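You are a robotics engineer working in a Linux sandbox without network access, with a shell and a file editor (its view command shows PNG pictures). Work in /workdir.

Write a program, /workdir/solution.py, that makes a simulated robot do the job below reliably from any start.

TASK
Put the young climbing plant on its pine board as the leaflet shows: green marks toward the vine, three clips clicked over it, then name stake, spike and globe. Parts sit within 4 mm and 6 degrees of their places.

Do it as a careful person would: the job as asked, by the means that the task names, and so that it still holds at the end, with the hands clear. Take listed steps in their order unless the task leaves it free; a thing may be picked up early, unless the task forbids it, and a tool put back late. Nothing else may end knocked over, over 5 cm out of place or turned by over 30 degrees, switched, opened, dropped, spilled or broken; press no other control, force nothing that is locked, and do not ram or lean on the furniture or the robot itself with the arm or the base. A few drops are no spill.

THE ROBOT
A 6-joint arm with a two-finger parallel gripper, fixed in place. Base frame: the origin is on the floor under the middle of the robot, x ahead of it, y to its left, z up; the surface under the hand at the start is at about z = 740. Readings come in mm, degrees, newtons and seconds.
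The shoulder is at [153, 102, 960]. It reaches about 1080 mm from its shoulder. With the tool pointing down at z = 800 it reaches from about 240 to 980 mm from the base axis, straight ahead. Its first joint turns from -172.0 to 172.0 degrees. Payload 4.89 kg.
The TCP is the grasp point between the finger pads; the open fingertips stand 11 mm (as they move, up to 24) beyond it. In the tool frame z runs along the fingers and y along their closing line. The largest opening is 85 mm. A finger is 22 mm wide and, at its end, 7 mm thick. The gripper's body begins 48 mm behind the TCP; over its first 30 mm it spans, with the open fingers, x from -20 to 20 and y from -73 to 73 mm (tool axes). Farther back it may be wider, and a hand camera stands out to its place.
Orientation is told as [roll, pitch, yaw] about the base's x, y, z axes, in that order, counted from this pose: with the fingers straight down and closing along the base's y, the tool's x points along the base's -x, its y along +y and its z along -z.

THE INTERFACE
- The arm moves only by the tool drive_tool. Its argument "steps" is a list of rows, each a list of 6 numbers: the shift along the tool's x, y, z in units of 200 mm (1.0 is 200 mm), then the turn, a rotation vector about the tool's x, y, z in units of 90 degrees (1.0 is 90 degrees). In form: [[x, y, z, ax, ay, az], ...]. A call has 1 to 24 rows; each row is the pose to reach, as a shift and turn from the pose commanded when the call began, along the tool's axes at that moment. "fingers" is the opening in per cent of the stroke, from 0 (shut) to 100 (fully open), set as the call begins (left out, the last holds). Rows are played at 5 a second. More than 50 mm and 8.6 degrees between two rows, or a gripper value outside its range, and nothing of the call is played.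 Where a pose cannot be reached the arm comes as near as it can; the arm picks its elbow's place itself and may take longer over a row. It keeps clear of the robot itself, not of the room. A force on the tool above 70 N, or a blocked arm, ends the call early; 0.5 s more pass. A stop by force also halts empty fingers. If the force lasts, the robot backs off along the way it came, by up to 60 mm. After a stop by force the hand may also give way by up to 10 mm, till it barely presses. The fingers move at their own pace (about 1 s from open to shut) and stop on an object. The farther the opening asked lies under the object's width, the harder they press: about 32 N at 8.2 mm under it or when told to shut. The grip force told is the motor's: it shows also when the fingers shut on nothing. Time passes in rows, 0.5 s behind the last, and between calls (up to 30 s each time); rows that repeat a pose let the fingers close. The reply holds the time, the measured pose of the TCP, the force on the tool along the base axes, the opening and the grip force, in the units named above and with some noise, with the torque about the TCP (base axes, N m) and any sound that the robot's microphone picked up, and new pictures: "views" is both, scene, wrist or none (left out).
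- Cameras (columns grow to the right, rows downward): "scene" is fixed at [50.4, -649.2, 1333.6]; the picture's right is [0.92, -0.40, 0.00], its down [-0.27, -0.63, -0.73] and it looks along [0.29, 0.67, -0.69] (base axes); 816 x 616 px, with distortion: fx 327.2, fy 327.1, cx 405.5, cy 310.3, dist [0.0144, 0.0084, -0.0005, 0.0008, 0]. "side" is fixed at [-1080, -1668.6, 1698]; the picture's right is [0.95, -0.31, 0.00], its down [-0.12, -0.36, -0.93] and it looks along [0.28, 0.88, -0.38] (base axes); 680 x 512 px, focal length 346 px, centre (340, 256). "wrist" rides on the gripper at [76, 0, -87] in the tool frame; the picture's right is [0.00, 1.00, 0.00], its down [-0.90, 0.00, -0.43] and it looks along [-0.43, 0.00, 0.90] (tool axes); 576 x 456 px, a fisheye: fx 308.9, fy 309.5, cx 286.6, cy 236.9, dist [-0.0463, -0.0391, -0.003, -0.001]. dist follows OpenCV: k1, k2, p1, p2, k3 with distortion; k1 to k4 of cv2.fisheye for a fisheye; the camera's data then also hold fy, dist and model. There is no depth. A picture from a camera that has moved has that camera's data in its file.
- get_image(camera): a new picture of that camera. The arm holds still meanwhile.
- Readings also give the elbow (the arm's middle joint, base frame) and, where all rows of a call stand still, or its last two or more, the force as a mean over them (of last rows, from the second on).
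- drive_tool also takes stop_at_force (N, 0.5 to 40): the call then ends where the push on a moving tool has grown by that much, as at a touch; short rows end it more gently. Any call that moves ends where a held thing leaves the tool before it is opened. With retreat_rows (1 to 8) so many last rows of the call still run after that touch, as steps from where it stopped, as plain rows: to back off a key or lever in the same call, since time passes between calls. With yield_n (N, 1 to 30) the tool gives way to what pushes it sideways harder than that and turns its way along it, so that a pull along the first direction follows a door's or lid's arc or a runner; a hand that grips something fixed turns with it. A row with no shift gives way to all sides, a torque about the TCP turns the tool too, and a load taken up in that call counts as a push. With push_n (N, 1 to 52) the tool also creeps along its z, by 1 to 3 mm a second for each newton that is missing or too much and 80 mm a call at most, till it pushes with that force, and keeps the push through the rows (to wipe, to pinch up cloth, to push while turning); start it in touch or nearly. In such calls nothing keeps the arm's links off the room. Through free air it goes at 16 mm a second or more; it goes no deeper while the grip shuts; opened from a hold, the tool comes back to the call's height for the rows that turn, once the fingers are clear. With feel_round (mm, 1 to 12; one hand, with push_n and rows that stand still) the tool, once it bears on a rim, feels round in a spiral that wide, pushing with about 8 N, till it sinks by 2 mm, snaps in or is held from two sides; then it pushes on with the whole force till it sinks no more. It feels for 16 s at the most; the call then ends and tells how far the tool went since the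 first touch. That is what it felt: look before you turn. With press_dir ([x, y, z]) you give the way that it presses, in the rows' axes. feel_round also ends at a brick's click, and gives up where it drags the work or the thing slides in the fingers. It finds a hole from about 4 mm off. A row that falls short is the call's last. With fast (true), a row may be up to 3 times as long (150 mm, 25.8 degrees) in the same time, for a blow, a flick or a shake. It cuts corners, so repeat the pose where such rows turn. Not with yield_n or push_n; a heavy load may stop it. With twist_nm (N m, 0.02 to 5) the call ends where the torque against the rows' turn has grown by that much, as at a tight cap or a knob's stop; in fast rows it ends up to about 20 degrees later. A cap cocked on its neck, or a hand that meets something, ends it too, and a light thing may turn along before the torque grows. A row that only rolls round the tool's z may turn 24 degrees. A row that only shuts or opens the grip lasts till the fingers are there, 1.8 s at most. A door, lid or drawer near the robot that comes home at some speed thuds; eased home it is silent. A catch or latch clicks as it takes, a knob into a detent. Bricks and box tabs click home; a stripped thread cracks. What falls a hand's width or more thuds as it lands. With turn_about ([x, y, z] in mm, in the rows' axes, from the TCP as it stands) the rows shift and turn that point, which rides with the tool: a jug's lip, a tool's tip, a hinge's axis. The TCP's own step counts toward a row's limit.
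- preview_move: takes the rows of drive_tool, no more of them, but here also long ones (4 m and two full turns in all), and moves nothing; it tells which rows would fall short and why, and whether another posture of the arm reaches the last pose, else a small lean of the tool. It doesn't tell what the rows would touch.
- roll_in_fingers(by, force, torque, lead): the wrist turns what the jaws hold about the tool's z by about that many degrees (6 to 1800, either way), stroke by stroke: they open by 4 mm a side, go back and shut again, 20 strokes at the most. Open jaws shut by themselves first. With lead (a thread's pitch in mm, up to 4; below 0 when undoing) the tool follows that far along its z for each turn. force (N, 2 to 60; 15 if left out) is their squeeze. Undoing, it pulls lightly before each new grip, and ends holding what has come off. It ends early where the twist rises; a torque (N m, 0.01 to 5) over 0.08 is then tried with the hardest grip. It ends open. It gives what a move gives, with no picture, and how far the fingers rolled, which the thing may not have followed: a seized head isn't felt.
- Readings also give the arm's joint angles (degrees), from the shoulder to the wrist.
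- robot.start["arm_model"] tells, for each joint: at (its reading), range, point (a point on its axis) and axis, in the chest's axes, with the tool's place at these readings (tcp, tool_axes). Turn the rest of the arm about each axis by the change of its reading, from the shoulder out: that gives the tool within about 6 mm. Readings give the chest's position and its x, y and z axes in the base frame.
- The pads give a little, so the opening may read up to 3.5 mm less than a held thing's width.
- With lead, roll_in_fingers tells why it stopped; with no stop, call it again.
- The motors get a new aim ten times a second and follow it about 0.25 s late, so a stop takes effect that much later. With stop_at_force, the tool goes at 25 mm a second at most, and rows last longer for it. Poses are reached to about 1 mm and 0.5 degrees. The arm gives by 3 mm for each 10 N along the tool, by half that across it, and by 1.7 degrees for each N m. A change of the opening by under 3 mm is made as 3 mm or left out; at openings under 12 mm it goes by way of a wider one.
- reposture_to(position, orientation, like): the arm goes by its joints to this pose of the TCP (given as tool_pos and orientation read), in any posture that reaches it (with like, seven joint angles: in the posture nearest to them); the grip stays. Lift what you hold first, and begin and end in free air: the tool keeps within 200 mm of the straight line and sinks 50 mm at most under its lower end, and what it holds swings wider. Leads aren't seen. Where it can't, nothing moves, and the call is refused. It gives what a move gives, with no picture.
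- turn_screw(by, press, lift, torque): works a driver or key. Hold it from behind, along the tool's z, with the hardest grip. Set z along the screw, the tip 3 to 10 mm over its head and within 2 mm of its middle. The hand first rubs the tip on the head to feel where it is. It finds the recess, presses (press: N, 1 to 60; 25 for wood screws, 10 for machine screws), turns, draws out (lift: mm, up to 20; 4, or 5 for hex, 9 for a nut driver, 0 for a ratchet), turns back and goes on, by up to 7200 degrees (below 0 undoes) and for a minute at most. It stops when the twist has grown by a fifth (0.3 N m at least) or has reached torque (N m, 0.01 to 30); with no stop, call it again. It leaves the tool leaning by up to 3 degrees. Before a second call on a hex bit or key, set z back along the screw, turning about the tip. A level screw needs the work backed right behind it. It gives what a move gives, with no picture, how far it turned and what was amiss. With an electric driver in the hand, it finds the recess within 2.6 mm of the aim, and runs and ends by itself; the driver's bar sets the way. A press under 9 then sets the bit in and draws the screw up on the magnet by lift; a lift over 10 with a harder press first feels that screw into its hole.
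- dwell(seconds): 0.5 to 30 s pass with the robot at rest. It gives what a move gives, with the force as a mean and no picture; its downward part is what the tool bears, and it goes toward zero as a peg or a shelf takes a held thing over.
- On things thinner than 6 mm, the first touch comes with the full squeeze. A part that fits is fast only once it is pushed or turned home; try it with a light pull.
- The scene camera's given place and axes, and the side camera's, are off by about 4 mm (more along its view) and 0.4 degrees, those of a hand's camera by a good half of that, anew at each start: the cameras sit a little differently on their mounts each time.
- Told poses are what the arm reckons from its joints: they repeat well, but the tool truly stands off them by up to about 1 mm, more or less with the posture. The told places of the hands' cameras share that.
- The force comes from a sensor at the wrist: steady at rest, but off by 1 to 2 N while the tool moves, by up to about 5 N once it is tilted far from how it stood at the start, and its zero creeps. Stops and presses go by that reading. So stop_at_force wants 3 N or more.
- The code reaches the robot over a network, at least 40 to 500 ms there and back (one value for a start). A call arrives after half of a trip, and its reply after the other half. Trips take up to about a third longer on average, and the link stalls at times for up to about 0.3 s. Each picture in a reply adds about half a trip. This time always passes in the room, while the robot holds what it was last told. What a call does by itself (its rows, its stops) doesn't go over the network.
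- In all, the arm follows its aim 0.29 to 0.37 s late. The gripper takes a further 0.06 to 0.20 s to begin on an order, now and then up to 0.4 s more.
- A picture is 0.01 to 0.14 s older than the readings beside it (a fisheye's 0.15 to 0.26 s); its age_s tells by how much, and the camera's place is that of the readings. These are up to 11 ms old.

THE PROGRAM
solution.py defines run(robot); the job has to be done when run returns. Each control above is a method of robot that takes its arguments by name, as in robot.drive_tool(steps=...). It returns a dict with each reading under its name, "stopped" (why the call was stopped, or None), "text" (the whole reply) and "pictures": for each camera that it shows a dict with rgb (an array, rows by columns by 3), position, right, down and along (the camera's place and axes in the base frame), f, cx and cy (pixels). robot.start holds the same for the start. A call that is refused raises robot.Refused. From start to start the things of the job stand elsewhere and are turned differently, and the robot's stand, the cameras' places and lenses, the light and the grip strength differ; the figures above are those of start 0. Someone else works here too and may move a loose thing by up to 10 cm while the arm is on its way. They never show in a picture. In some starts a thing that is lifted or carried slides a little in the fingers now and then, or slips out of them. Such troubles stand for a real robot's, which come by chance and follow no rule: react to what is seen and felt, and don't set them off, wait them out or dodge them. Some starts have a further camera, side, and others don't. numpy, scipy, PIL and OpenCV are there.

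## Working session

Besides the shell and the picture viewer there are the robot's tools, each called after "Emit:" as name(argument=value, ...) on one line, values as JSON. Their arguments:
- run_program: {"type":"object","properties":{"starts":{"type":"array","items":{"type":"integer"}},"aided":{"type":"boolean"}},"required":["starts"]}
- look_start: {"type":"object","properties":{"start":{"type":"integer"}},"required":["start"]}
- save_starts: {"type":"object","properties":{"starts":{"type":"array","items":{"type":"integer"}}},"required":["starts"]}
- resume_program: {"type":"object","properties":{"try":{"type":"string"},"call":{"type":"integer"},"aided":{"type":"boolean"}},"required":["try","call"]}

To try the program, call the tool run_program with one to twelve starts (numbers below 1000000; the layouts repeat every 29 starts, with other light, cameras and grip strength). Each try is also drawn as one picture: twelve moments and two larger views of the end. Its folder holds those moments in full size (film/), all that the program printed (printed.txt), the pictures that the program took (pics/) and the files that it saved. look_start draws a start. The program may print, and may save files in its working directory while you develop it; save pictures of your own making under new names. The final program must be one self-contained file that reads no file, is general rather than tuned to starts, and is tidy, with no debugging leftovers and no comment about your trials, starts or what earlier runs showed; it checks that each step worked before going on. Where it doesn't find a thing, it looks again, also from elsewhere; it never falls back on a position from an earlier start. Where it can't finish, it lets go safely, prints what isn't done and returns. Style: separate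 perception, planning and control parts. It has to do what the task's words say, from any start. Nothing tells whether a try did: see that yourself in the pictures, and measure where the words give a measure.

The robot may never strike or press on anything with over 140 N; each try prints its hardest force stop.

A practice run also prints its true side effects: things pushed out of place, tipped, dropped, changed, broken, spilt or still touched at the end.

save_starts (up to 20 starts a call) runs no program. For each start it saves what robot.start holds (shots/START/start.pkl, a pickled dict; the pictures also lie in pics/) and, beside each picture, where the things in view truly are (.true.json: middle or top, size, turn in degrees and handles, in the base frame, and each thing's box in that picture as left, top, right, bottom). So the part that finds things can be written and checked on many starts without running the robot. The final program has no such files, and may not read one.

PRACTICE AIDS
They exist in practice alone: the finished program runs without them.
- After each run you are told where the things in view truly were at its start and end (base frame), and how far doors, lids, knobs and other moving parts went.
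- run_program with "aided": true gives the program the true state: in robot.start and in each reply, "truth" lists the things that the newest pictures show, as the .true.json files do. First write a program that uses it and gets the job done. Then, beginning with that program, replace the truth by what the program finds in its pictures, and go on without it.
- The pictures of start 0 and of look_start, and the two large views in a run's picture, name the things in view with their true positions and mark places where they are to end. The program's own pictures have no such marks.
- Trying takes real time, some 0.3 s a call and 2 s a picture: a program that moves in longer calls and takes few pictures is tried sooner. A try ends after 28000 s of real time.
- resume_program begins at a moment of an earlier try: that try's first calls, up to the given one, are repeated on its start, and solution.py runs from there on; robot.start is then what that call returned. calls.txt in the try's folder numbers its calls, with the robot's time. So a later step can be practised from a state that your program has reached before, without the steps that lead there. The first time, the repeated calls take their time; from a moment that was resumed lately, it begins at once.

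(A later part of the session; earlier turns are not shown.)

```bash
cd /workdir; cat src/90_job*; cat dev/mklog.py
```

```text
# ======================================================================================
# The job
# ======================================================================================

class Job(Handler):
    """The steps of the leaflet, each checked before the next."""

    def __init__(self, robot):
        super().__init__(robot)
        self.done = []

    def find_bench(self):
        """Rises above everything and finds the mat and the parts."""
        arm, scene, views = self.arm, self.scene, []
        arm.line(Pose((*arm.aim.p[:2], max(1200, arm.aim.p[2])), arm.aim.R), 30, fingers=100)
        first = float(np.clip(bearing(arm.aim.p), -35, 55))
        for yaw in [first] + sorted((-40, 10, 60), key=lambda yaw: abs(yaw - first))[1:]:
            if self.travel(Pose(500 * heading(yaw) + 1260 * Z, tool_axes(yaw))):
                views.append(self.look())
                mat, score = find_mat(views)
                if score > 0.7:
                    break
        if not views or score < 0.35:
            raise Trouble("could not find the mat")
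        self.lens.cast = colour_cast(views, mat)
        scene.mat = mat
        views = self.survey()
        self.lens.centre_on_pads(views)
        scene.fit_mat(views, 12.0)
        self.lens.cast = colour_cast(views, scene.mat)
        scene.leaflet = find_leaflet(views, scene.mat)
        missing = [name for name in PARTS if not scene.find(name, views)]
        for name in missing:
            if name in UNSEEN_FLOORS:
                self.search(name)
        self.locate("pot")

    def turn_pot(self):
        """Turns the pot by its rim till the arm can reach every step of the job."""
        arm, scene = self.arm, self.scene
        for _ in range(5):
            pot = scene.poses["pot"]
            goal = best_pot_pose(self.world, pot)
            shift, turn = pot.gap_to(goal)
            if shift < 8 and turn < 3.5:
                return
            stroke = rim_stroke(self.world, pot, goal)
            if stroke is None or not self.travel(stroke[0].backed(55), RIM_SPREAD):
                raise Trouble("found no way to turn the pot")
            if scene.track("pot", [self.look("pot")]) and pot.gap_to(scene.poses["pot"])[0] < 4:
                arm.line(stroke[0], 6, stop_at_force=5)
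                if 2 < arm.grip(0) < 9:
                    held = arm.pose.inverse() @ pot
                    arm.play(stroke[1:] + stroke[-1:])
                    scene.place("pot", arm.pose @ held)
                arm.grip(RIM_SPREAD)
                arm.line(arm.aim.backed(55), 15)
            self.locate("pot")
        raise Trouble("the pot would not turn")

    def clear_round_pot(self):
        """Moves those parts into the open that would be hard to take once board and plant stand in the pot."""
        poses = self.scene.poses
        for name in CLIPS + ROUND:
            for _ in range(3):
                if name not in poses or flat(poses[name].p - poses["pot"].p) > 260:
                    break
                room = best_room(pick_options(once_planted(self.world, poses["pot"]), name, poses[name], GRASPS[kind_of(name)]))
                if room >= ROOMY or not self.make_room(name, room):
                    break

    def sight_seat(self, name, view):
        """The seat of a part, from a fresh fit of what it goes into."""
        scene, parent = self.scene, parent_of(name)
        seen = scene.track("pot", [view], 3.0)
        if parent != "pot":
            seen = scene.track(parent, [view], 4.0)
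        if not seen:
            raise Moved(f"the {parent} is not where it was")
        return seat_of(name, scene.poses)

    def seat(self, name):
        """Takes a part, puts it in its place and looks whether it sits there; a crooked one is set a second time."""
        scene, entry = self.scene, ENTRIES[kind_of(name)]
        for again in (False, True):
            if name in scene.potted and self.sits(name):
                return
            if scene.held != name:
                self.take(name)
            if not self.travel(self.tool_for(seat_of(name, scene.poses) @ entry.outside[0])):
                raise Trouble(f"found no way to bring the {name} to the pot")
            if not self.insert(entry, functools.partial(self.sight_seat, name)):
                raise Trouble(f"the {name} does not go in")
        if not self.sits(name):
            print(f"The {name} may sit crooked.")

    def sits(self, name):
        """Whether a part that has been let go in the pot is within its tolerance, by one view or, in doubt, by more."""
        scene, views = self.scene, []
        for wish in [None] + SIDE_VIEWS:
            view = self.look(name) if wish is None else self.look_at(scene.landmark(name), wish[0], scene.poses["pot"].yaw + wish[1], wish[2], name)
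            if view is None:
                continue
            scene.track("pot", [view], 3.0)
            if parent_of(name) != "pot":
                scene.track(parent_of(name), [view], 4.0)
            if scene.track(name, views + [view]):
                views.append(view)
                shift, turn = misfit(name, scene.poses)
                if name in CLIPS + ROUND or shift < 3.8 and turn < (3.5 if len(views) == 1 else 5.0):
                    return True
        if not views:
            self.last_known[name] = scene.landmark(name)
            scene.forget(name)
            raise Trouble(f"the {name} is not in its place")
        return False

    def easiest_clip(self, name):
        """Gives the name of the next clip to the loose one that is easiest to take."""
        def ease(other):
            rooms = [[room for _, _, room in self.options(other, grasps)] for grasps in (GRASPS["clip"], SHIFTING_GRASPS["clip"][:6])]
            return 2 * min(max(rooms[0], default=0), 10) + min(max(rooms[1], default=0), 10)

        loose = [other for other in CLIPS if other in self.scene.poses and other not in self.scene.potted]
        if name in loose:
            self.scene.swap(name, max(loose, key=ease))

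    def click(self, name):
        """Squeezes a seated clip and the board together till the clip snaps home."""
        scene, pinch = self.scene, PINCHES[name]
        for checked in (False, True, True):
            if not self.travel(seat_of(name, scene.poses) @ pinch.standoff, pinch.spread):
                raise Trouble(f"found no way to squeeze {name}")
            view = self.look()
            self.sight_seat(name, view)
            if (scene.track(name, [view], 3.0) or checked) and self.squeeze(pinch_pose(name, scene.poses), pinch):
                return scene.place(name, seat_of(name, scene.poses))
            self.sits(name)
        raise Trouble(f"{name} did not click")

    def squeeze(self, tool, pinch):
        """Goes in from the standoff, squeezes harder step by step and comes out again. Whether a snap was heard."""
        arm = self.arm
        standoff, heard = arm.aim, len(arm.sounds)
        arm.settle(tool.backed(30))
        arm.line(tool, 5, stop_at_force=5)
        for depth in (3.5, 7, 10.5, 14) if arm.pose.gap_to(tool)[0] < 3 else ():
            if not arm.has_heard("snap", heard):
                arm.grip(pinch.width - depth)
        arm.grip(pinch.spread)
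        arm.line(standoff, 12)
        return arm.has_heard("snap", heard)

    def fit_clip(self, name):
        if name not in self.scene.potted:
            if self.scene.held != name:
                self.easiest_clip(name)
            self.seat(name)
        self.click(name)

    def attempt(self, label, step, *names):
        """Runs a step; after trouble, gets clear and runs it again."""
        for remaining in (3, 2, 1, 0):
            try:
                step(*names)
                self.done.append(label)
                return
            except Trouble as trouble:
                print(f"{label}: {trouble}")
                if not remaining:
                    raise
                self.recover(trouble)

    def recover(self, trouble):
        """Gets clear after trouble and brings the scene up to date."""
        scene = self.scene
        if isinstance(trouble, Dropped):
            return self.get_clear_of_dropped()
        self.back_out()
        if "pot" in scene.poses:
            self.locate("pot")
            if isinstance(trouble, Moved) and assembly_room(self.world, scene.poses["pot"]) < 0:
                if scene.held:
                    self.set_aside()
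                self.turn_pot()

    def get_clear_of_dropped(self):
        """Draws the hand away from a part that has left the fingers, and notes where to look for that."""
        arm, scene, name = self.arm, self.scene, self.scene.held
        last = arm.pose @ scene.hold
        seat = seat_of(name, scene.poses) if parent_of(name) in scene.poses else None
        seated = seat is not None and flat(last.p - seat.p) < 6
        scene.released(seat if seated else None, seated)
        middle = last(SHAPES[kind_of(name)].centre)
        over_pot = flat(middle - scene.poses["pot"].p) < POT_RADIUS
        self.last_known[name] = np.append(middle[:2], MAT_TOP + 30 + SOIL * over_pot)
        if name in ("board", "plant") and not seated:
            self.withdraw()
            if name == "plant":
                self.shed_plant()
        else:
            arm.grip(GRASPS[kind_of(name)][0].width + ENTRIES[kind_of(name)].slack)
            self.back_out()

    def work(self):
        self.attempt("look", self.find_bench)
        self.attempt("pot", self.turn_pot)
        self.attempt("clearing", self.clear_round_pot)
        for name in PARTS[1:]:
            self.attempt(name, self.fit_clip if name in CLIPS else self.seat, name)

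    def let_go(self):
        """Lowers the held part where it is till it bears, and opens the fingers."""
        arm = self.arm
        arm.line(Pose((*arm.aim.p[:2], MAT_TOP), arm.aim.R), 5, stop_at_force=4)
        arm.release(arm.opening + 14)
        self.scene.released(arm.pose @ self.scene.hold)
        self.back_out()

    def stand_clear(self):
        """Puts down whatever is still held, and takes the hand up and away."""
        for step, holding in ((self.back_out, False), (self.set_aside, True), (self.let_go, True), (self.rise, False)):
            try:
                if self.scene.held or not holding:
                    step()
            except Dropped:
                self.scene.released(None)
            except Trouble as trouble:
                print(f"Standing clear: {trouble}")


def run(robot):
    job = Job(robot)
    try:
        job.work()
    except Trouble:
        print("Not done:", ", ".join(name for name in PARTS[1:] if name not in job.done))
    job.stand_clear()
# mklog.py [run folder, step] [-x experiment]: solution.py with logging, optionally set to resume at a step
import sys,pickle,base64,glob
A=sys.argv[1:]; extra=''
if '-x' in A: i=A.index('-x'); extra=open(f'/workdir/dev/{A[i+1]}.py').read()+'\n'+'\n'.join(A[i+2:])+'\n'; A=A[:i]
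s=''.join(open(f).read() for f in sorted(glob.glob('/workdir/src/*.py')))
open('/workdir/dev/full.py','w').write(s)
s+=open('/workdir/dev/log.py').read()
if A:
    m=pickle.load(open(f'/workdir/runs/{A[0]}/meta.pkl','rb')); k=A[1]
    st=m[int(k)]['state'] if k.isdigit() else m['step '+k]; print('resume at call',st['calls'])
    s+=f'STATE={base64.b64encode(pickle.dumps(st))!r}\n'
open('/workdir/solution.py','w').write(s+extra)
```

```bash
cd /workdir; cat dev/log.py dev/slip.py dev/lg.sh dev/mk.sh; cat src/70_handling.py
```

```text
# ---------------------------------------------------------------- development logging
import pickle, sys, time, base64, traceback
np.set_printoptions(precision=1, suppress=True, linewidth=200)
class D: calls=0; truth=None; meta={}; job=None; t=0; fmax=0
KEY={'pot':('nursery',(0,0,62.5)),'board':('pine',(0,0,200)),'plant':('climbing',(8,0,169)),'stake':('name',(0,0,44)),'spike':('spike',(0,0,39)),'globe':('globe',(0,0,48)),'clip':('clip',(0,0,0))}
def err(name,pose):
    k,c=KEY[kind_of(name)]; c=pose(c); T=[t for t in D.truth or [] if k in t['name']]
    if not T: return f'at{c.round(0)}'
    t=min(T,key=lambda t:np.linalg.norm(c-t['centre'])); e=c-t['centre']; kind=kind_of(name)
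    yaw=wrap(pose.yaw-90-t['yaw']); tl=pose.tilt
    if kind=='board' and pose.tilt>45: yaw=wrap(bearing(pose.R[:,2])-90-t['yaw'])
    if kind in('board','clip'): tl=90-tl
    return f'e{e} y{(yaw+90)%180-90 if kind not in ROUND else 0:.1f} t{tl:.0f}/{t["tilt"]}'
def where(n=4,skip=2):
    f=sys._getframe(skip); out=[]
    while f:
        if f.f_code.co_name not in('w','<genexpr>','attempt','work','run','_run','play','picture','look','<module>') and 'solution' in f.f_code.co_filename: out.append(f.f_code.co_name)
        f=f.f_back
    return '<'.join(out[:n])
def L(*a): print(f'[{D.calls} {D.t:.0f}s]',*a,flush=True)
class Spy:
    def __init__(s,r): s.r=r; s.start=r.start; s.Refused=r.Refused
    def __getattr__(s,name):
        def w(**k):
            r=getattr(s.r,name)(**k); D.calls+=1; D.t=r.get('time_s',D.t)
            if name=='get_image' and k['camera']=='scene': L('SCENE',[(t['centre'],t['tilt']) for t in r.get('truth') or [] if 'climb' in t['name']])
            elif name=='get_image':
                D.truth=r.get('truth'); j=D.job; rep={**j.arm.reply,**r}
                D.meta[D.calls]=dict(tool_pos=rep['tool_pos'],orientation=rep['orientation'],grip=rep['grip_width'],truth=D.truth,where=where(),state=state(j))
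                pickle.dump(D.meta,open('meta.pkl','wb'))
            else:
                heard=[l for l in r['text'].splitlines() if l.startswith('heard')]; F=np.array(r['force'])
                if r['stopped'] or heard or 'stop_at_force' in k or ('fingers' in k and len(k.get('steps',()))==4) or np.linalg.norm(F-D.f0)>3.5:
                    L(' move',where(3),'F',F,'w',r['grip_width'],'g',r['grasp_force'],'p',r['tool_pos'],(r['stopped'] or '')[:70 if 'as much as' in (r['stopped'] or '') else 400],*heard)
                D.f0=F
            return r
        return w
D.f0=np.zeros(3)
def pk(P): return None if P is None else (P.p,P.R)
def up(x): return None if x is None else Pose(*x)
def state(j):
    s=j.scene; return dict(mat=pk(s.mat),leaflet=pk(s.leaflet),poses={k:pk(v) for k,v in s.poses.items()},potted=list(s.potted),held=s.held,hold=pk(s.hold),mount=pk(j.lens.mount),cast=j.lens.cast,done=list(j.done),hub=j.planner.kin.hub,aim=pk(j.arm.aim),hw=j.arm.empty_under,tab=(s.by_tab,pk(s.level_hold)),calls=D.calls)
def spy(cls,name,report):
    old=getattr(cls,name)
    def w(s,*a,**k):
        r=old(s,*a,**k); report(s,r,*a,**k); return r
    setattr(cls,name,w)
_fit=fit_shape
def fit_shape(*a,**k):
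    r=_fit(*a,**k); D.best=max(getattr(D,'best',(0,0)),(round(r.shares[-1],2),int(r.counts[-1]))); return r
def last():
    b=getattr(D,'best',0); D.best=(0,0); return f'{b[0]}/{b[1]}' if b else ''
spy(Scene,'track',lambda s,r,name,*a,**k:L('track',name,'ok' if r else 'NO',last(),err(name,s.poses[name]),where(2,3)))
spy(Scene,'find',lambda s,r,name,*a,**k:L('find',name,'ok' if r else 'NO',last(),err(name,s.poses[name]) if r else '',where(2,3)))
spy(Scene,'find_fallen',lambda s,r,name,*a,**k:L('FALLEN',name,'ok' if r else 'NO',last(),f'{s.shares[name]:.2f} '+err(name,s.poses[name])+f' up{s.poses[name].R[2].round(2).tolist()}' if r else '',where(2,3)))
def _weighed(s,r,v):
    d=D.hold.inverse()@s.hold; L('weigh',s.held,last(),err(s.held,v.tool@s.hold),'d',np.r_[d.p,vec_of(d.R)],where(2,3))
spy(Scene,'weigh',_weighed)
spy(Scene,'lifted',lambda s,r,n,h,t:setattr(D,'hold',h))
spy(Job,'sits',lambda s,r,name,*a:L('SITS',name,r,np.array(misfit(name,s.scene.poses)) if name in s.scene.poses else ''))
spy(Job,'find_bench',lambda s,r:L('mount',s.lens.mount.p,vec_of(s.lens.mount.R).round(2).tolist(),'leaflet',s.scene.leaflet and s.scene.mat.local(s.scene.leaflet.p),'mat',s.scene.mat.p,round(s.scene.mat.yaw,1)))
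_pick=Handler.pick
def pick(s,name,views,options):
    st,g,r=options[0]; G=GRASPS[kind_of(name)]; L('PICK',name,G.index(g) if g in G else f's{SHIFTING_GRASPS[kind_of(name)].index(g)}' if g in SHIFTING_GRASPS.get(kind_of(name),[]) else f'sr{last_resort_grasps(kind_of(name)).index(g)}',f'tilt {st.tilt:.0f} room {r:.0f}'); r=_pick(s,name,views,options); r or L('PICK FAILED'); return r
Handler.pick=pick
_attempt=Job.attempt
def attempt(s,label,*a):
    if label in s.done or ORDER and label not in ['look','pot']+ORDER: return
    D.meta['step '+label]=state(s); L('=====',label,f'cpu {time.process_time():.0f}')
    try: _attempt(s,label,*a)
    except Trouble:
        if not GOON or label in ('look','pot','board'): raise
        L('STEP FAILED',label); s.stand_clear()
Job.attempt=attempt
_init=Job.__init__
def init(s,robot):
    st=STATE and pickle.loads(base64.b64decode(STATE))
    if st: robot.start={**robot.start,'chest position':st['hub'],'arm_model':{'point':[np.zeros(3)]},'pictures':{'wrist':dict(position=Z,right=X,down=Y,along=Z)}}
    _init(s,robot); D.job=s
    if st:
        c=s.scene; c.mat=up(st['mat']); c.leaflet=up(st.get('leaflet')); c.poses={k:up(v) for k,v in st['poses'].items()}; c.potted=st['potted']; c.shares={k:1.0 for k in PARTS}; c.held=st['held']; c.hold=D.hold=up(st['hold']); c.by_tab,c.level_hold=st.get('tab',(0,None))[0],up(st.get('tab',(0,None))[1])
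        s.lens.mount=up(st['mount']); s.lens.cast=st['cast']; s.done=st['done']; s.arm.aim=up(st['aim']); s.arm.empty_under=st['hw']; D.calls=st['calls']
Job.__init__=init
_run=run
def run(robot):
    try: _run(Spy(robot))
    except Exception: traceback.print_exc(file=sys.stdout)
    pickle.dump(D.meta,open('meta.pkl','wb')); L('END',f'cpu {time.process_time():.0f}'); print(' '*1900)
STATE=None; GOON=False; ORDER=None; DROPS={}
_play=Arm.play
_lma=leaves_move_along
def leaves_move_along(*a):
    r=_lma(*a); L('HANGS',r); return r
def play(s,poses,step=49.0,**k):
    k['step']=step
    j=D.job; name=j.scene.held; caller=sys._getframe(1).f_code.co_name; above=sys._getframe(2).f_code.co_name
    spec=DROPS.get(name) and DROPS[name][0]
    if spec=='r': spec=DROPS[name][0]=float(np.random.default_rng(int(abs(s.robot.start['tool_pos'][0])*10)+PARTS.index(name)).choice([0,0,.2,.4,.6,.8,1]))
    if spec is not None and spec!=[] and s.empty_under is not None and (spec==0 and (caller,above)==('line','pick') or spec>0 and (caller,above)==('travel','seat')):
        DROPS[name].pop(0); n=len(poses) if spec==0 else max(1,round(spec*len(poses))); _play(s,poses[:n],**k); L('FORCED DROP',name,s.aim.p)
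        e,s.empty_under=s.empty_under,None; _play(s,[s.aim]*3,fingers=min(100,(s.opening+16)/.85)); s.empty_under=None; raise Dropped('forced')
    return _play(s,poses,**k)
Arm.play=play

_seat=Job.seat
def seat(s,name):
    if not getattr(D,'slipped',0):
        D.slipped=1; s.scene.poses.setdefault(name,Pose()); s.scene.lifted(name,GRASPS[kind_of(name)][0].pose.inverse()); s.arm.aim=s.arm.pose; raise Dropped('replayed')
    _seat(s,name)
Job.seat=seat
#!/bin/bash
# lg.sh RUN [from to]: the log without the routine lines
python3 - "$@" <<'P'
import sys,glob,re
for d in sorted(glob.glob(f'/workdir/runs/{sys.argv[1]}'+('' if 'start' in sys.argv[1] else '*'))):
    print('##',d.split('/')[-1]); lo,hi=(int(sys.argv[2]),int(sys.argv[3])) if len(sys.argv)>3 else (None,None)
    for l in open(d+'/printed.txt'):
        l=l.rstrip(); m=re.match(r'\[(\d+) ',l)
        if lo is not None:
            if m: k=int(m.group(1))
            if lo<=k<=hi: print(l[:150])
            continue
        e=re.search(r'e\[([^\]]*)\] y(-?[\d.]+)',l); big=e and (max(abs(float(x)) for x in e.group(1).split())>(3.2 if 'plant' not in l else 5) or abs(float(e.group(2)))>3)
        odd=' move ' in l and (('heard' in l and 'snap' not in l) or ('stopped' in l and 'insert' not in l))
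        if not m or big or odd or re.search(r' NO |FAILED|SITS.*False|END|PICK .* s\d',l): print(l[:150])
P
#!/bin/bash
# mk.sh [experiment]: dev/lib.py and solution.py from src/
cd /workdir; cat $(ls src/[0-8]*.py) dev/devlib.py > dev/lib.py
if [ -n "$1" ]; then cat dev/lib.py dev/$1.py > solution.py; else cat src/*.py > solution.py; fi


# ======================================================================================
# Control: looking, picking and placing
# ======================================================================================

# Views for a close look: distance, heading and lean. The heading counts from a part's own where it has a front.
CLOSE_VIEWS = {"pot": [(220, 30, 0), (200, -50, 20)], "board": [(260, 0, 0)], "plant": [(250, 35, 25)],
               "clip": [(190, 0, -10)], "stake": [(190, -40, 20), (190, 40, 20)],
               "spike": [(210, 40, 10)], "globe": [(220, 40, 10)]}
# Views for a second look at a part in the pot; the heading counts from the pot's.
SIDE_VIEWS = [(215, 45, 35), (215, -45, 35)]
# Headings, from its bearing, and leans of the views round a spot where a part may lie in any way.
ROUND_VIEWS = [(65, 20), (0, -15), (-65, 20)]
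SOIL_VIEWS = [(50, 35), (0, 20), (-50, 35)]


class Handler:
    """Moves the hand about, keeps the scene up to date from its camera, and picks and places parts."""

    def __init__(self, robot):
        self.arm = Arm(robot)
        self.planner = Planner(Kinematics(robot.start))
        self.scene = Scene()
        self.origin, self.last_known, self.missed = None, {}, []
        self.lens = Lens(self.arm.pose.inverse() @ camera_pose(robot.start["pictures"]["wrist"]))

    @property
    def world(self):
        """The planner, up to date with the scene."""
        self.planner.learn(self.scene)
        return self.planner

    @property
    def known_world(self):
        """A planner that takes no heed of parts that are unaccounted for."""
        world = self.world.supposing(self.world.load)
        world.floor = MAT_TOP
        return world

    def travel(self, goal, opening=None):
        """Goes to a pose round the obstacles. False where there is no way."""
        narrowing = opening is not None and opening < self.arm.opening - 1
        if narrowing:
            self.arm.grip(opening)
        if self.world.floor > max(MAT_TOP, self.arm.aim.p[2] - 30):
            self.rise()
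        rows = self.world.path(self.arm.aim, goal, max(self.arm.opening, opening or 0))
        if rows is None:
            return False
        options = {} if opening is None or narrowing else {"fingers": opening / 0.85}
        if not self.arm.play(rows + [goal], **options):
            raise Trouble("the arm was held up")
        return True

    def rise(self):
        """Takes the hand up above everything, as straight as the known obstacles allow."""
        world, aim = self.known_world, self.arm.aim
        for reach, swing in ((np.clip(flat(aim.p), 400, 620), 0), (480, 0), (480, -25), (480, 25)):
            yaw = bearing(aim.p) + swing
            goal = Pose(reach * heading(yaw) + 1260 * Z, tool_axes(yaw))
            rows = world.room(goal, self.arm.opening) > 20 and world.path(aim, goal, self.arm.opening)
            if rows and self.arm.play(rows + [goal]):
                return
        raise Trouble("found no way up")

    def back_out(self):
        """Goes back the way it came till the hand has room."""
        world = self.known_world
        self.arm.retrace(lambda pose: world.room(pose, self.arm.opening, plenty=13) > 12)

    def withdraw(self):
        """Draws the hand slowly out from under whatever may lean on it."""
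        goal = withdrawal(self.known_world, self.arm.aim, self.arm.opening)
        if goal is None:
            self.back_out()
        else:
            self.arm.line(goal, 12, stop_at_force=7)

    def shed_plant(self):
        """Rises over an open part of the mat, and lays the plant down there for as long as it comes up on the hand."""
        arm, world = self.arm, self.known_world
        for high, low, aside in shedding_ways(world):
            up = arm.aim.shifted(170 * Z)
            if world.room_along([arm.aim, up, up], arm.opening) > 0:
                arm.line(up, 12)
            arm.play(world.path(arm.aim, high, arm.opening) or [], 15)
            first = arm.picture("scene"), arm.pose.p
            arm.line(arm.aim.shifted(120 * Z), 15)
            if not leaves_move_along(first, (arm.picture("scene"), arm.pose.p)):
                return
            arm.line(low, 12, stop_at_force=7)
            arm.line(Pose((*aside.p[:2], arm.aim.p[2]), aside.R), 12, stop_at_force=7, fingers=100 * (arm.opening < 40))

    def look(self, target=None):
        """A picture from here, in which the held part is refitted and the other parts are checked."""
        view = View(self.arm.picture(), self.lens, self.arm.pose, self.arm.opening)
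        if self.scene.held:
            self.scene.weigh(view)
        if self.scene.mat is not None:
            self.scene.follow(view, target)
        return view

    def look_at(self, point, distance, yaw, lean, target=None):
        """A picture of a point from the best free viewpoint near the wished one; None where there is none."""
        opening = None if self.scene.held else 85
        poses = viewpoints(self.world, point, distance, yaw, lean, opening or self.arm.opening)
        poses = (pose for pose in poses if target in (None, "pot") or self.scene.in_sight(target, pose(CAMERA_PLACE), point))
        for pose in itertools.islice(poses, 4):
            if self.travel(pose, opening):
                return self.look(target)
        return None

    def survey(self, swing=0.0):
        """Pictures of the whole mat from above."""
        mat = self.scene.mat
        sides = sorted((-300, -100, 100, 300), reverse=bool(mat.local(self.arm.aim.p)[1] > 0))
        views = [self.look_at(mat((130, side, 0)), 530, mat.yaw + swing, 0) for side in sides]
        return [view for view in views if view]

    def look_round(self, name, point):
        """Pictures of a point from three sides, past what may hide it."""
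        distance, pot = 190 + 0.8 * SHAPES[kind_of(name)].reach, self.scene.poses.get("pot")
        on_pot = name != "pot" and pot is not None and flat(point - pot.p) < POT_RADIUS and point[2] > pot.p[2] + SOIL - 20
        wishes = [(distance, (pot.yaw if on_pot else bearing(point)) + yaw, lean) for yaw, lean in (SOIL_VIEWS if on_pot else ROUND_VIEWS)]
        views = [self.look_at(point, *wish, name) or self.look_at(point, *wish) for wish in wishes]
        return [view for view in views if view]

    def search(self, name):
        """Finds a part anywhere on the bench, first where it was lost, and from other directions while it stays hidden."""
        lost = self.last_known.pop(name, None)
        for swing in (0, -40, 40):
            views = self.survey(swing)
            if lost is not None and not swing:
                views += self.look_round(name, lost)
            if views and self.scene.refind(name, views, [None] if lost is None else [lost, None]):
                return
        raise Trouble(f"could not find the {name}")

    def look_closely(self, name):
        """The usual close pictures of a part, and whether they all show it at its believed pose."""
        scene, views = self.scene, []
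        in_pot = name in scene.potted or name == "pot" and scene.potted
        for distance, yaw, lean in SIDE_VIEWS if in_pot else CLOSE_VIEWS[kind_of(name)]:
            pose, point = scene.poses["pot" if in_pot else name], scene.landmark(name)
            front = pose.yaw if in_pot or name in ("plant", "stake") and pose.tilt < 30 else bearing(point)
            view = self.look_at(point, distance, front + yaw, lean, name)
            if view is not None:
                views.append(view)
                if not scene.track(name, views):
                    return [view], False
        return views, bool(views)

    def locate(self, name, thorough=False):
        """Close pictures that agree on where a part is; follows it where it has been moved or has fallen."""
        scene = self.scene
        for _ in range(5):
            if name not in scene.poses:
                self.search(name)
            point = scene.landmark(name)
            views, seen = self.look_closely(name)
            if seen and scene.is_plain(name) and not thorough:
                return views
            if name in scene.potted:
                scene.potted.remove(name)
            if not seen and views and scene.find(name, views, point) and flat(scene.landmark(name) - point) > 12:
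                continue
            views += self.look_round(name, point)
            share = scene.shares[name] if views and scene.track(name, views) else 0.0
            if not (views and scene.refind(name, views, [point], share)):
                self.search(name)
            elif flat(scene.landmark(name) - point) < 50:
                return views
        raise Trouble(f"could not get a clear look at the {name}")

    def options(self, name, grasps):
        """Ways to take a part; one in the pot only as it was put in."""
        part = self.scene.poses[name]
        if name not in self.scene.potted:
            return pick_options(self.world, name, part, grasps)
        front = seat_of(name, self.scene.poses).R[:, 0]
        return [option for option in pick_options(self.world, name, part, grasps, PARTS) if (part @ option[0]).R[:, 0] @ front > 0.97]

    def pick(self, name, views, options):
        """Grasps and lifts a part. False, with the hand clear and empty, where it wasn't there as expected."""
        scene, arm = self.scene, self.arm
        for stance, grasp, _ in sorted(options, key=lambda option: self.missed.count(option[1]) // 2)[:4]:
            planned = scene.poses[name]
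            if self.travel(planned @ stance @ grasp.standoff, grasp.spread):
                break
        else:
            raise Trouble(f"found no way to the {name}")
        if not scene.track(name, views + [self.look(name)], 3.0) or planned.gap_to(scene.poses[name])[0] > 6:
            return False
        part, standoff = scene.poses[name] @ stance, arm.aim
        tool = part @ grasp.pose
        if self.world.supposing(**{name: None}).room(tool, grasp.spread, ["floor", *scene.potted, "pot"]) < 0:
            return False
        arm.settle(tool.toward(part @ grasp.standoff, 0.35))
        arm.line(tool.backed(-grasp.dip), 5, stop_at_force=5)
        if arm.pose.gap_to(tool)[0] > 3 or not -grasp.give < arm.grip(grasp.shut) - grasp.width < 2.5:
            self.missed.append(grasp)
            arm.grip(grasp.spread)
            arm.line(standoff, 12)
            return False
        self.missed.clear()
        arm.watch_grip(grasp.shut)
        scene.lifted(name, grasp.pose.inverse(), grasp in GRASPS["clip"])
        self.origin = part
        if not arm.line(lift_of(self.world, arm.aim, upward_of(name, part), arm.opening), 10):
            raise Trouble(f"the {name} did not come up")
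        self.look()
        return True

    def take(self, name):
        """Picks a part up in a grasp that can seat it, first shifting it or its neighbour where need be."""
        misses = 0
        for _ in range(7):
            views = self.locate(name, thorough=misses > 1)
            seat = seat_of(name, self.scene.poses)
            options = self.options(name, [grasp for grasp in GRASPS[kind_of(name)] if entry_room(self.world, name, seat, grasp) > 0])
            if best_room(options) < ROOMY and self.make_room(name, best_room(options), views):
                continue
            if not options:
                raise Trouble(f"the {name} cannot be grasped where it is")
            if self.pick(name, views, options):
                return
            misses += 1
        raise Trouble(f"could not pick up the {name}")

    def make_room(self, name, room, views=None):
        """Tries to move a hemmed-in or fallen part, or else its neighbour, to a better place. False where that would not help."""
        scene = self.scene
        other = name not in scene.potted and part_to_shift(self.world, name, scene.loose, room)
        if other:
            views = views if views and other == name else self.locate(other)
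            options = shifting_options(self.world, other, scene.poses[other])
            if options and self.pick(other, views, options):
                self.set_aside()
        return bool(other)

    def set_aside(self):
        """Stands the held part up, or lays it on a free spot, or else back where it was."""
        scene, name = self.scene, self.scene.held
        seats = (seat for ready in ((True, False) if name == "plant" else (True,))
                 for seat in itertools.islice(standing_seats(self.world, name, scene.hold, self.arm.opening, ready), 6))
        seat = next((seat for seat in seats if self.travel(self.tool_for(seat @ STOWING.outside[0]))), None)
        if seat and self.insert(STOWING, functools.partial(self.sight_stand, scene.mat.inverse() @ seat), potted=False):
            return
        spots = free_spots(self.world, scene.poses["pot"], name, scene.hold, self.arm.opening) if kind_of(name) in STANCES else ()
        if not any(self.put_down(spot) for spot in itertools.chain(itertools.islice(spots, 6), [self.origin])):
            raise Trouble(f"found no place to put down the {name}")

    def sight_stand(self, stand, view):
        """A seat in a holder on the mat, from a fresh fit of that holder."""
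        self.scene.fit_holders(view, self.scene.mat(stand.p))
        return self.scene.mat @ stand

    def put_down(self, spot):
        """Lowers the held part till it bears, and lets go. False where the way isn't free."""
        scene, arm = self.scene, self.arm
        upward = upward_of(scene.held, spot)
        if not self.travel(self.tool_for(spot.shifted(50 * upward))):
            return False
        self.look()
        if self.world.supposing().room(self.tool_for(spot), arm.opening + 14, ["floor"]) < 1:
            return False
        arm.settle(self.tool_for(spot.shifted(35 * upward)))
        arm.line(self.tool_for(spot), 5, stop_at_force=4)
        arm.release(arm.opening + 14)
        scene.released(arm.pose @ scene.hold)
        arm.line(arm.aim.backed(55), 12)
        return True

    def tool_for(self, part):
        """The tool pose that brings the held part to a pose."""
        return part @ self.scene.hold.inverse()

    def insert(self, entry, sight, potted=True):
        """From the first pose of an entry, leads the held part to the seat that `sight` gives, and lets go of it there.

        False where it does not go in.
        """
        scene, arm = self.scene, self.arm
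        seat = sight(self.look())
        for pose in entry.outside[1:]:
            arm.settle(self.tool_for(seat @ pose))
        for nudge in entry.nudges:
            seat = sight(self.look())
            passed = [self.tool_for(seat @ entry.outside[-1].shifted(nudge))]
            arm.settle(passed[0])
            for pose in entry.inside:
                if not arm.line(self.tool_for(seat @ pose.shifted(nudge)), 4, stop_at_force=4.5):
                    break
                passed.append(arm.aim)
            if self.is_home(seat, entry, sight):
                part = arm.pose @ scene.hold
                arm.release(arm.opening + entry.slack)
                scene.released(part, potted)
                arm.line(entry.way_out(arm.aim, seat), 12)
                return True
            for pose in passed[::-1]:
                arm.line(pose, 6)
        return False

    def is_home(self, seat, entry, sight):
        """Whether the held part has gone deep enough; a clip is looked at for that."""
        if self.scene.held not in CLIPS:
            return entry.home[0] < seat.local((self.arm.pose @ self.scene.hold).p)[2] < entry.home[1]
        x, y, z = sight(self.look()).local((self.arm.pose @ self.scene.hold).p)
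        return x > -4.5 and abs(y) < 2 and abs(z) < 3
```

```bash
cd /workdir; cat src/60_control.py src/40_arm.py
```

```text
# ======================================================================================
# Control: moving the arm and the fingers
# ======================================================================================

class Trouble(Exception):
    """A step did not work out."""


class Dropped(Trouble):
    """What the fingers held has left them."""


class Moved(Trouble):
    """The pot is no longer where it was."""


class Arm:
    """Drives the robot by poses in the base frame and keeps its latest readings."""

    def __init__(self, robot):
        self.robot = robot
        self.reply = robot.start
        self.aim = self.pose
        self.trail = []
        self.sounds = []
        self.empty_under = None

    @property
    def pose(self):
        turn = Rotation.from_euler("xyz", self.reply["orientation"], degrees=True).as_matrix()
        return Pose(self.reply["tool_pos"], turn @ TOOL_DOWN)

    @property
    def opening(self):
        return float(self.reply["grip_width"])

    def _note(self, reply):
        self.reply = {**self.reply, **reply}
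        self.sounds += [line[6:].strip() for line in reply["text"].splitlines() if line.startswith("heard:")]

    def has_heard(self, word, since):
        return any(word in sound for sound in self.sounds[since:])

    def _check_grip(self):
        if self.empty_under is not None and self.opening < self.empty_under:
            self.empty_under = None
            raise Dropped("it slipped out of the fingers")

    def picture(self, camera="wrist"):
        self._note(self.robot.get_image(camera=camera))
        self._check_grip()
        return self.reply["pictures"][camera]

    def play(self, poses, step=49.0, **options):
        """Plays poses as rows of at most `step`. False where the call was stopped or fell short."""
        poses = [row for a, b in zip([self.aim] + poses, poses) for row in a.steps_to(b, step)]
        for first in range(0, len(poses), 24):
            part = [self.aim] + poses[first:first + 24]
            rows = [np.r_[self.aim.local(pose.p) / 200, vec_of(self.aim.R.T @ pose.R) / 90].tolist() for pose in part[1:]]
            try:
                self._note(self.robot.drive_tool(steps=rows, **options))
            except self.robot.Refused as refusal:
                raise Trouble(f"a move was refused: {refusal}") from refusal
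            gaps = np.array([self.pose.gap_to(pose) for pose in part])
            arrived = not self.reply["stopped"] and np.all(gaps[-1] < (8, 4))
            self.aim = part[-1] if arrived else self.pose
            self.trail += part[:np.argmin(gaps @ (1, 3))]
            self._check_grip()
            if not arrived:
                return False
        return True

    def line(self, goal, step=20.0, **options):
        """A straight move in rows of at most `step`."""
        return self.play([goal, goal], step, **options)

    def settle(self, goal, step=15.0):
        """A straight move through free air that ends with the readings on the goal."""
        for _ in range(3):
            if not self.line(goal, step):
                raise Trouble("the arm was held up")
            self.aim = self.pose
            shift, turn = self.aim.gap_to(goal)
            if shift < 0.35 and turn < 0.2:
                break

    def retrace(self, is_clear):
        """Goes back the way it came, up to the first pose that is clear."""
        way = [self.aim]
        while self.trail and len(way) < 40 and not is_clear(way[-1]):
            way.append(self.trail.pop())
        rest = list(self.trail)
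        self.play(way[1:], 12)
        self.trail = rest

    def grip(self, opening):
        self.play([self.aim] * 4, fingers=float(np.clip(opening / 0.85, 0, 100)))
        return self.opening

    def watch_grip(self, asked):
        """From now on, fingers that close much further, or as far as was asked of them, have lost their load."""
        self.empty_under = max(self.opening - 3, asked + 0.8)

    def release(self, opening):
        self.empty_under = None
        self.grip(opening)


# ======================================================================================
# Planning: the arm's kinematics and the hand's shape
# ======================================================================================

class Kinematics:
    """Closed-form kinematics of the arm in its elbow-up posture."""

    UPPER, FORE, SIDE, WRIST, TOOL = 425.0, 392.1, 134.0, 100.0, 242.1
    LOW = np.array([-160.0, -80.0, 9.0, -55.0, 10.0, -170.0])
    HIGH = np.array([160.0, 100.0, 161.0, 268.0, 162.0, 170.0])
    RADII = np.array([85.0, 65.0, 50.0, 46.0, 46.0, 45.0])

    def __init__(self, start):
        self.hub = np.array(start["chest position"], float) + start["arm_model"]["point"][0]

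    def joints(self, pose, give=0.0):
        """The joint angles for a pose of the TCP, or None where it is out of reach even with the limits widened by `give`."""
        along = pose.R[:, 2]
        wrist = pose.p - self.TOOL * along - self.hub
        if flat(wrist) < self.SIDE + 40 - give:
            return None
        q1 = bearing(wrist) - math.degrees(math.asin(self.SIDE / flat(wrist)))
        out, left = heading(q1), heading(q1 + 90)
        q5 = math.degrees(math.acos(np.clip(along @ left, -1, 1)))
        pitch = math.atan2(-(along @ out), -along[2])
        r = wrist @ out - self.WRIST * math.cos(pitch)
        h = wrist[2] + self.WRIST * math.sin(pitch)
        cosine = (r * r + h * h - self.UPPER ** 2 - self.FORE ** 2) / (2 * self.UPPER * self.FORE)
        if abs(cosine) > 1 + give / 1000:
            return None
        cosine = min(cosine, 1.0)
        q3 = math.acos(cosine)
        q2 = math.atan2(r, h) - math.atan2(self.FORE * math.sin(q3), self.UPPER + self.FORE * cosine)
        pivot = out * math.cos(pitch) - Z * math.sin(pitch)
        q6 = math.atan2(pose.R[:, 1] @ pivot, -(pose.R[:, 0] @ pivot))
        q = np.array([q1, math.degrees(q2), math.degrees(q3), math.degrees(q2 + q3 - pitch), q5, math.degrees(q6)])
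        return q if np.all(q >= self.LOW - give) and np.all(q <= self.HIGH + give) else None

    def _chain(self, q):
        out, left = heading(q[0]), heading(q[0] + 90)
        q2, q3, q4, q5 = np.radians(q[1:5])
        elbow = self.hub + self.UPPER * (out * math.sin(q2) + Z * math.cos(q2))
        fore = elbow + self.FORE * (out * math.sin(q2 + q3) + Z * math.cos(q2 + q3))
        pitch = q2 + q3 - q4
        pivot = out * math.cos(pitch) - Z * math.sin(pitch)
        along = -math.sin(q5) * (out * math.sin(pitch) + Z * math.cos(pitch)) + math.cos(q5) * left
        return left, elbow, fore, pivot, along, fore + self.SIDE * left + self.WRIST * pivot

    def pose(self, q):
        _, _, _, pivot, along, wrist = self._chain(q)
        side = pivot[[1, 2, 0]] * along[[2, 0, 1]] - pivot[[2, 0, 1]] * along[[1, 2, 0]]
        return Pose(wrist + self.TOOL * along, np.array([-pivot, side, along]).T @ rot_z(q[5]))

    def links(self, q):
        """Capsules round the links: base, upper arm, forearm and the three of the wrist."""
        left, elbow, fore, pivot, along, wrist = self._chain(q)
        knuckle = fore + self.SIDE * left
        return Capsules([(self.hub - 260 * Z, self.hub + 20 * Z), (self.hub + 138 * left, elbow + 138 * left),
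                         (elbow + 7 * left, fore + 7 * left), (fore - 15 * left, knuckle),
                         (knuckle - 25 * pivot, wrist), (wrist - 25 * along, wrist + 75 * along)], self.RADII)


class Capsules:
    """Line segments, each with a radius."""

    def __init__(self, ends, radii):
        self.ends, self.radii = np.array(ends), radii
        self.starts, self.runs = self.ends[:, 0], self.ends[:, 1] - self.ends[:, 0]
        self.squares = np.sum(self.runs ** 2, axis=1)

    def gaps(self, points):
        """How far each point lies outside each capsule."""
        along = points @ self.runs.T - np.sum(self.starts * self.runs, axis=1)
        share = np.minimum(np.maximum(along / self.squares, 0), 1)
        direct = np.sum(points ** 2, axis=1)[:, None] - 2 * points @ self.starts.T + np.sum(self.starts ** 2, axis=1)
        return np.sqrt(np.abs(direct - share * (2 * along - share * self.squares))) - self.radii


class Prism:
    """A convex outline in a plane of the tool frame, drawn out to both sides of that plane."""

    def __init__(self, outline, across, half):
        outline = cv2.convexHull(np.array(outline, np.float32))[:, 0].astype(float)
        plane = [axis for axis in range(3) if axis != across]
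        edges = np.roll(outline, -1, axis=0) - outline
        normals = unit(np.column_stack([edges[:, 1], -edges[:, 0]]))
        self.normals = np.zeros((len(outline), 3))
        self.normals[:, plane] = normals
        self.offsets = np.sum(normals * outline, axis=1)
        self.across, self.half = across, half
        self.corners = np.zeros((2, len(outline), 3))
        self.corners[:, :, plane] = outline
        self.corners[:, :, across] = [[-half], [half]]
        self.corners = self.corners.reshape(-1, 3)


def round_bar(a, b, radius):
    """The outline of a flat link with round ends."""
    turn = np.radians(np.arange(0, 360, 45) + 22.5)
    ring = 1.04 * radius * np.column_stack([np.cos(turn), np.sin(turn)])
    return np.vstack([ring + a, ring + b])


class Hand:
    """The gripper and its camera as convex pieces in the tool frame, for one opening."""

    _known = {}

    def __init__(self, opening):
        half = opening / 2
        swing = math.asin((half - 5.7) / 57.5)
        self.tip = self.tip_at(opening)
        knuckle = np.array([half + 7.5, self.tip - 44.5])
        outer = knuckle + (18.0, -6.5)
        drive = math.radians(39.8 - 7.4) - swing
        crank = np.array([30.6 + 31.8 * math.cos(drive), -83.5 + 31.8 * math.sin(drive)])
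        pad = [(half, self.tip), (half + 8, self.tip), (half + 14, self.tip - 7),
               (half + 14, self.tip - 38), (half, self.tip - 38)]
        finger = [(np.vstack([round_bar(knuckle, outer, 6.5), [(half + 8, self.tip - 16), (half + 14, self.tip - 16)]]), 13.5),
                  (round_bar(knuckle, (13.2, -77.5), 6.5), 19.5),
                  (round_bar(outer, crank, 7.0), 13.5),
                  (round_bar(crank, (30.6, -83.5), 7.0), 9.0)]
        self.pads = [Prism(np.array(pad) * (side, 1), 0, 11.0) for side in (-1, 1)]
        self.rest = [Prism(outline * (side, 1), 0, width) for outline, width in finger for side in (-1, 1)]
        self.rest += [Prism([(-20, -50), (20, -50), (43, -78), (43, -100), (-43, -100), (-43, -78)], 0, 20.0),
                      Prism([(-20, -72), (20, -72), (38, -100), (38, -150), (-38, -150), (-38, -100)], 1, 27.0),
                      Prism([(-20, -72), (20, -72), (38, -100), (38, -150), (-38, -150), (-38, -100)], 0, 27.0),
                      Prism([(-57, -79), (-28, -79), (-28, -126), (-57, -126)], 1, 20.0),
                      Prism([(64, -95), (89, -81), (100, -104), (75, -118)], 1, 16.0),
                      Prism([(36, -117), (72, -101), (76, -111), (36, -128)], 1, 7.0)]
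        self.camera = self.rest[-2]
        pieces = self.pads + self.rest
        self.normals = np.vstack([piece.normals for piece in pieces])
        self.offsets = np.concatenate([piece.offsets for piece in pieces])
        self.first = np.cumsum([0] + [len(piece.offsets) for piece in pieces[:-1]])
        self.across, self.halves = [piece.across for piece in pieces], np.array([piece.half for piece in pieces])
        self.pad_corners = np.vstack([piece.corners for piece in self.pads])
        self.corners = np.vstack([piece.corners for piece in pieces])
        self.tips = skin([piece.corners for piece in self.pads], 5.0)
        self.in_view = [piece.corners for piece in self.pads + self.rest[:-2]]

    def shape(self):
        return Shape(coloured("hand", self.in_view))

    @staticmethod
    def tip_at(opening):
        """How far the fingertips stand beyond the TCP."""
        return -33.2 + math.sqrt(57.5 ** 2 - (opening / 2 - 5.7) ** 2)

    @classmethod
    def at(cls, opening):
        key = int(round(np.clip(opening, 0, 85)))
        if key not in cls._known:
            cls._known[key] = cls(key)
        return cls._known[key]

    def distance(self, points):
        """How far points lie outside the hand, never overrated."""
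        beside = np.maximum.reduceat(self.normals @ points.T - self.offsets[:, None], self.first)
        above = np.abs(points.T[self.across]) - self.halves[:, None]
        return np.where((beside > 0) & (above > 0), np.sqrt(beside ** 2 + above ** 2), np.maximum(beside, above)).min(axis=0)
```

```bash
cd /workdir; python3 dev/mklog.py -x none "DROPS={'stake':['r'],'spike':['r'],'clip 2':['r']}" "GOON=True"; tail -5 solution.py
```

```text
DROPS={'stake':['r'],'spike':['r'],'clip 2':['r']}
GOON=True
```

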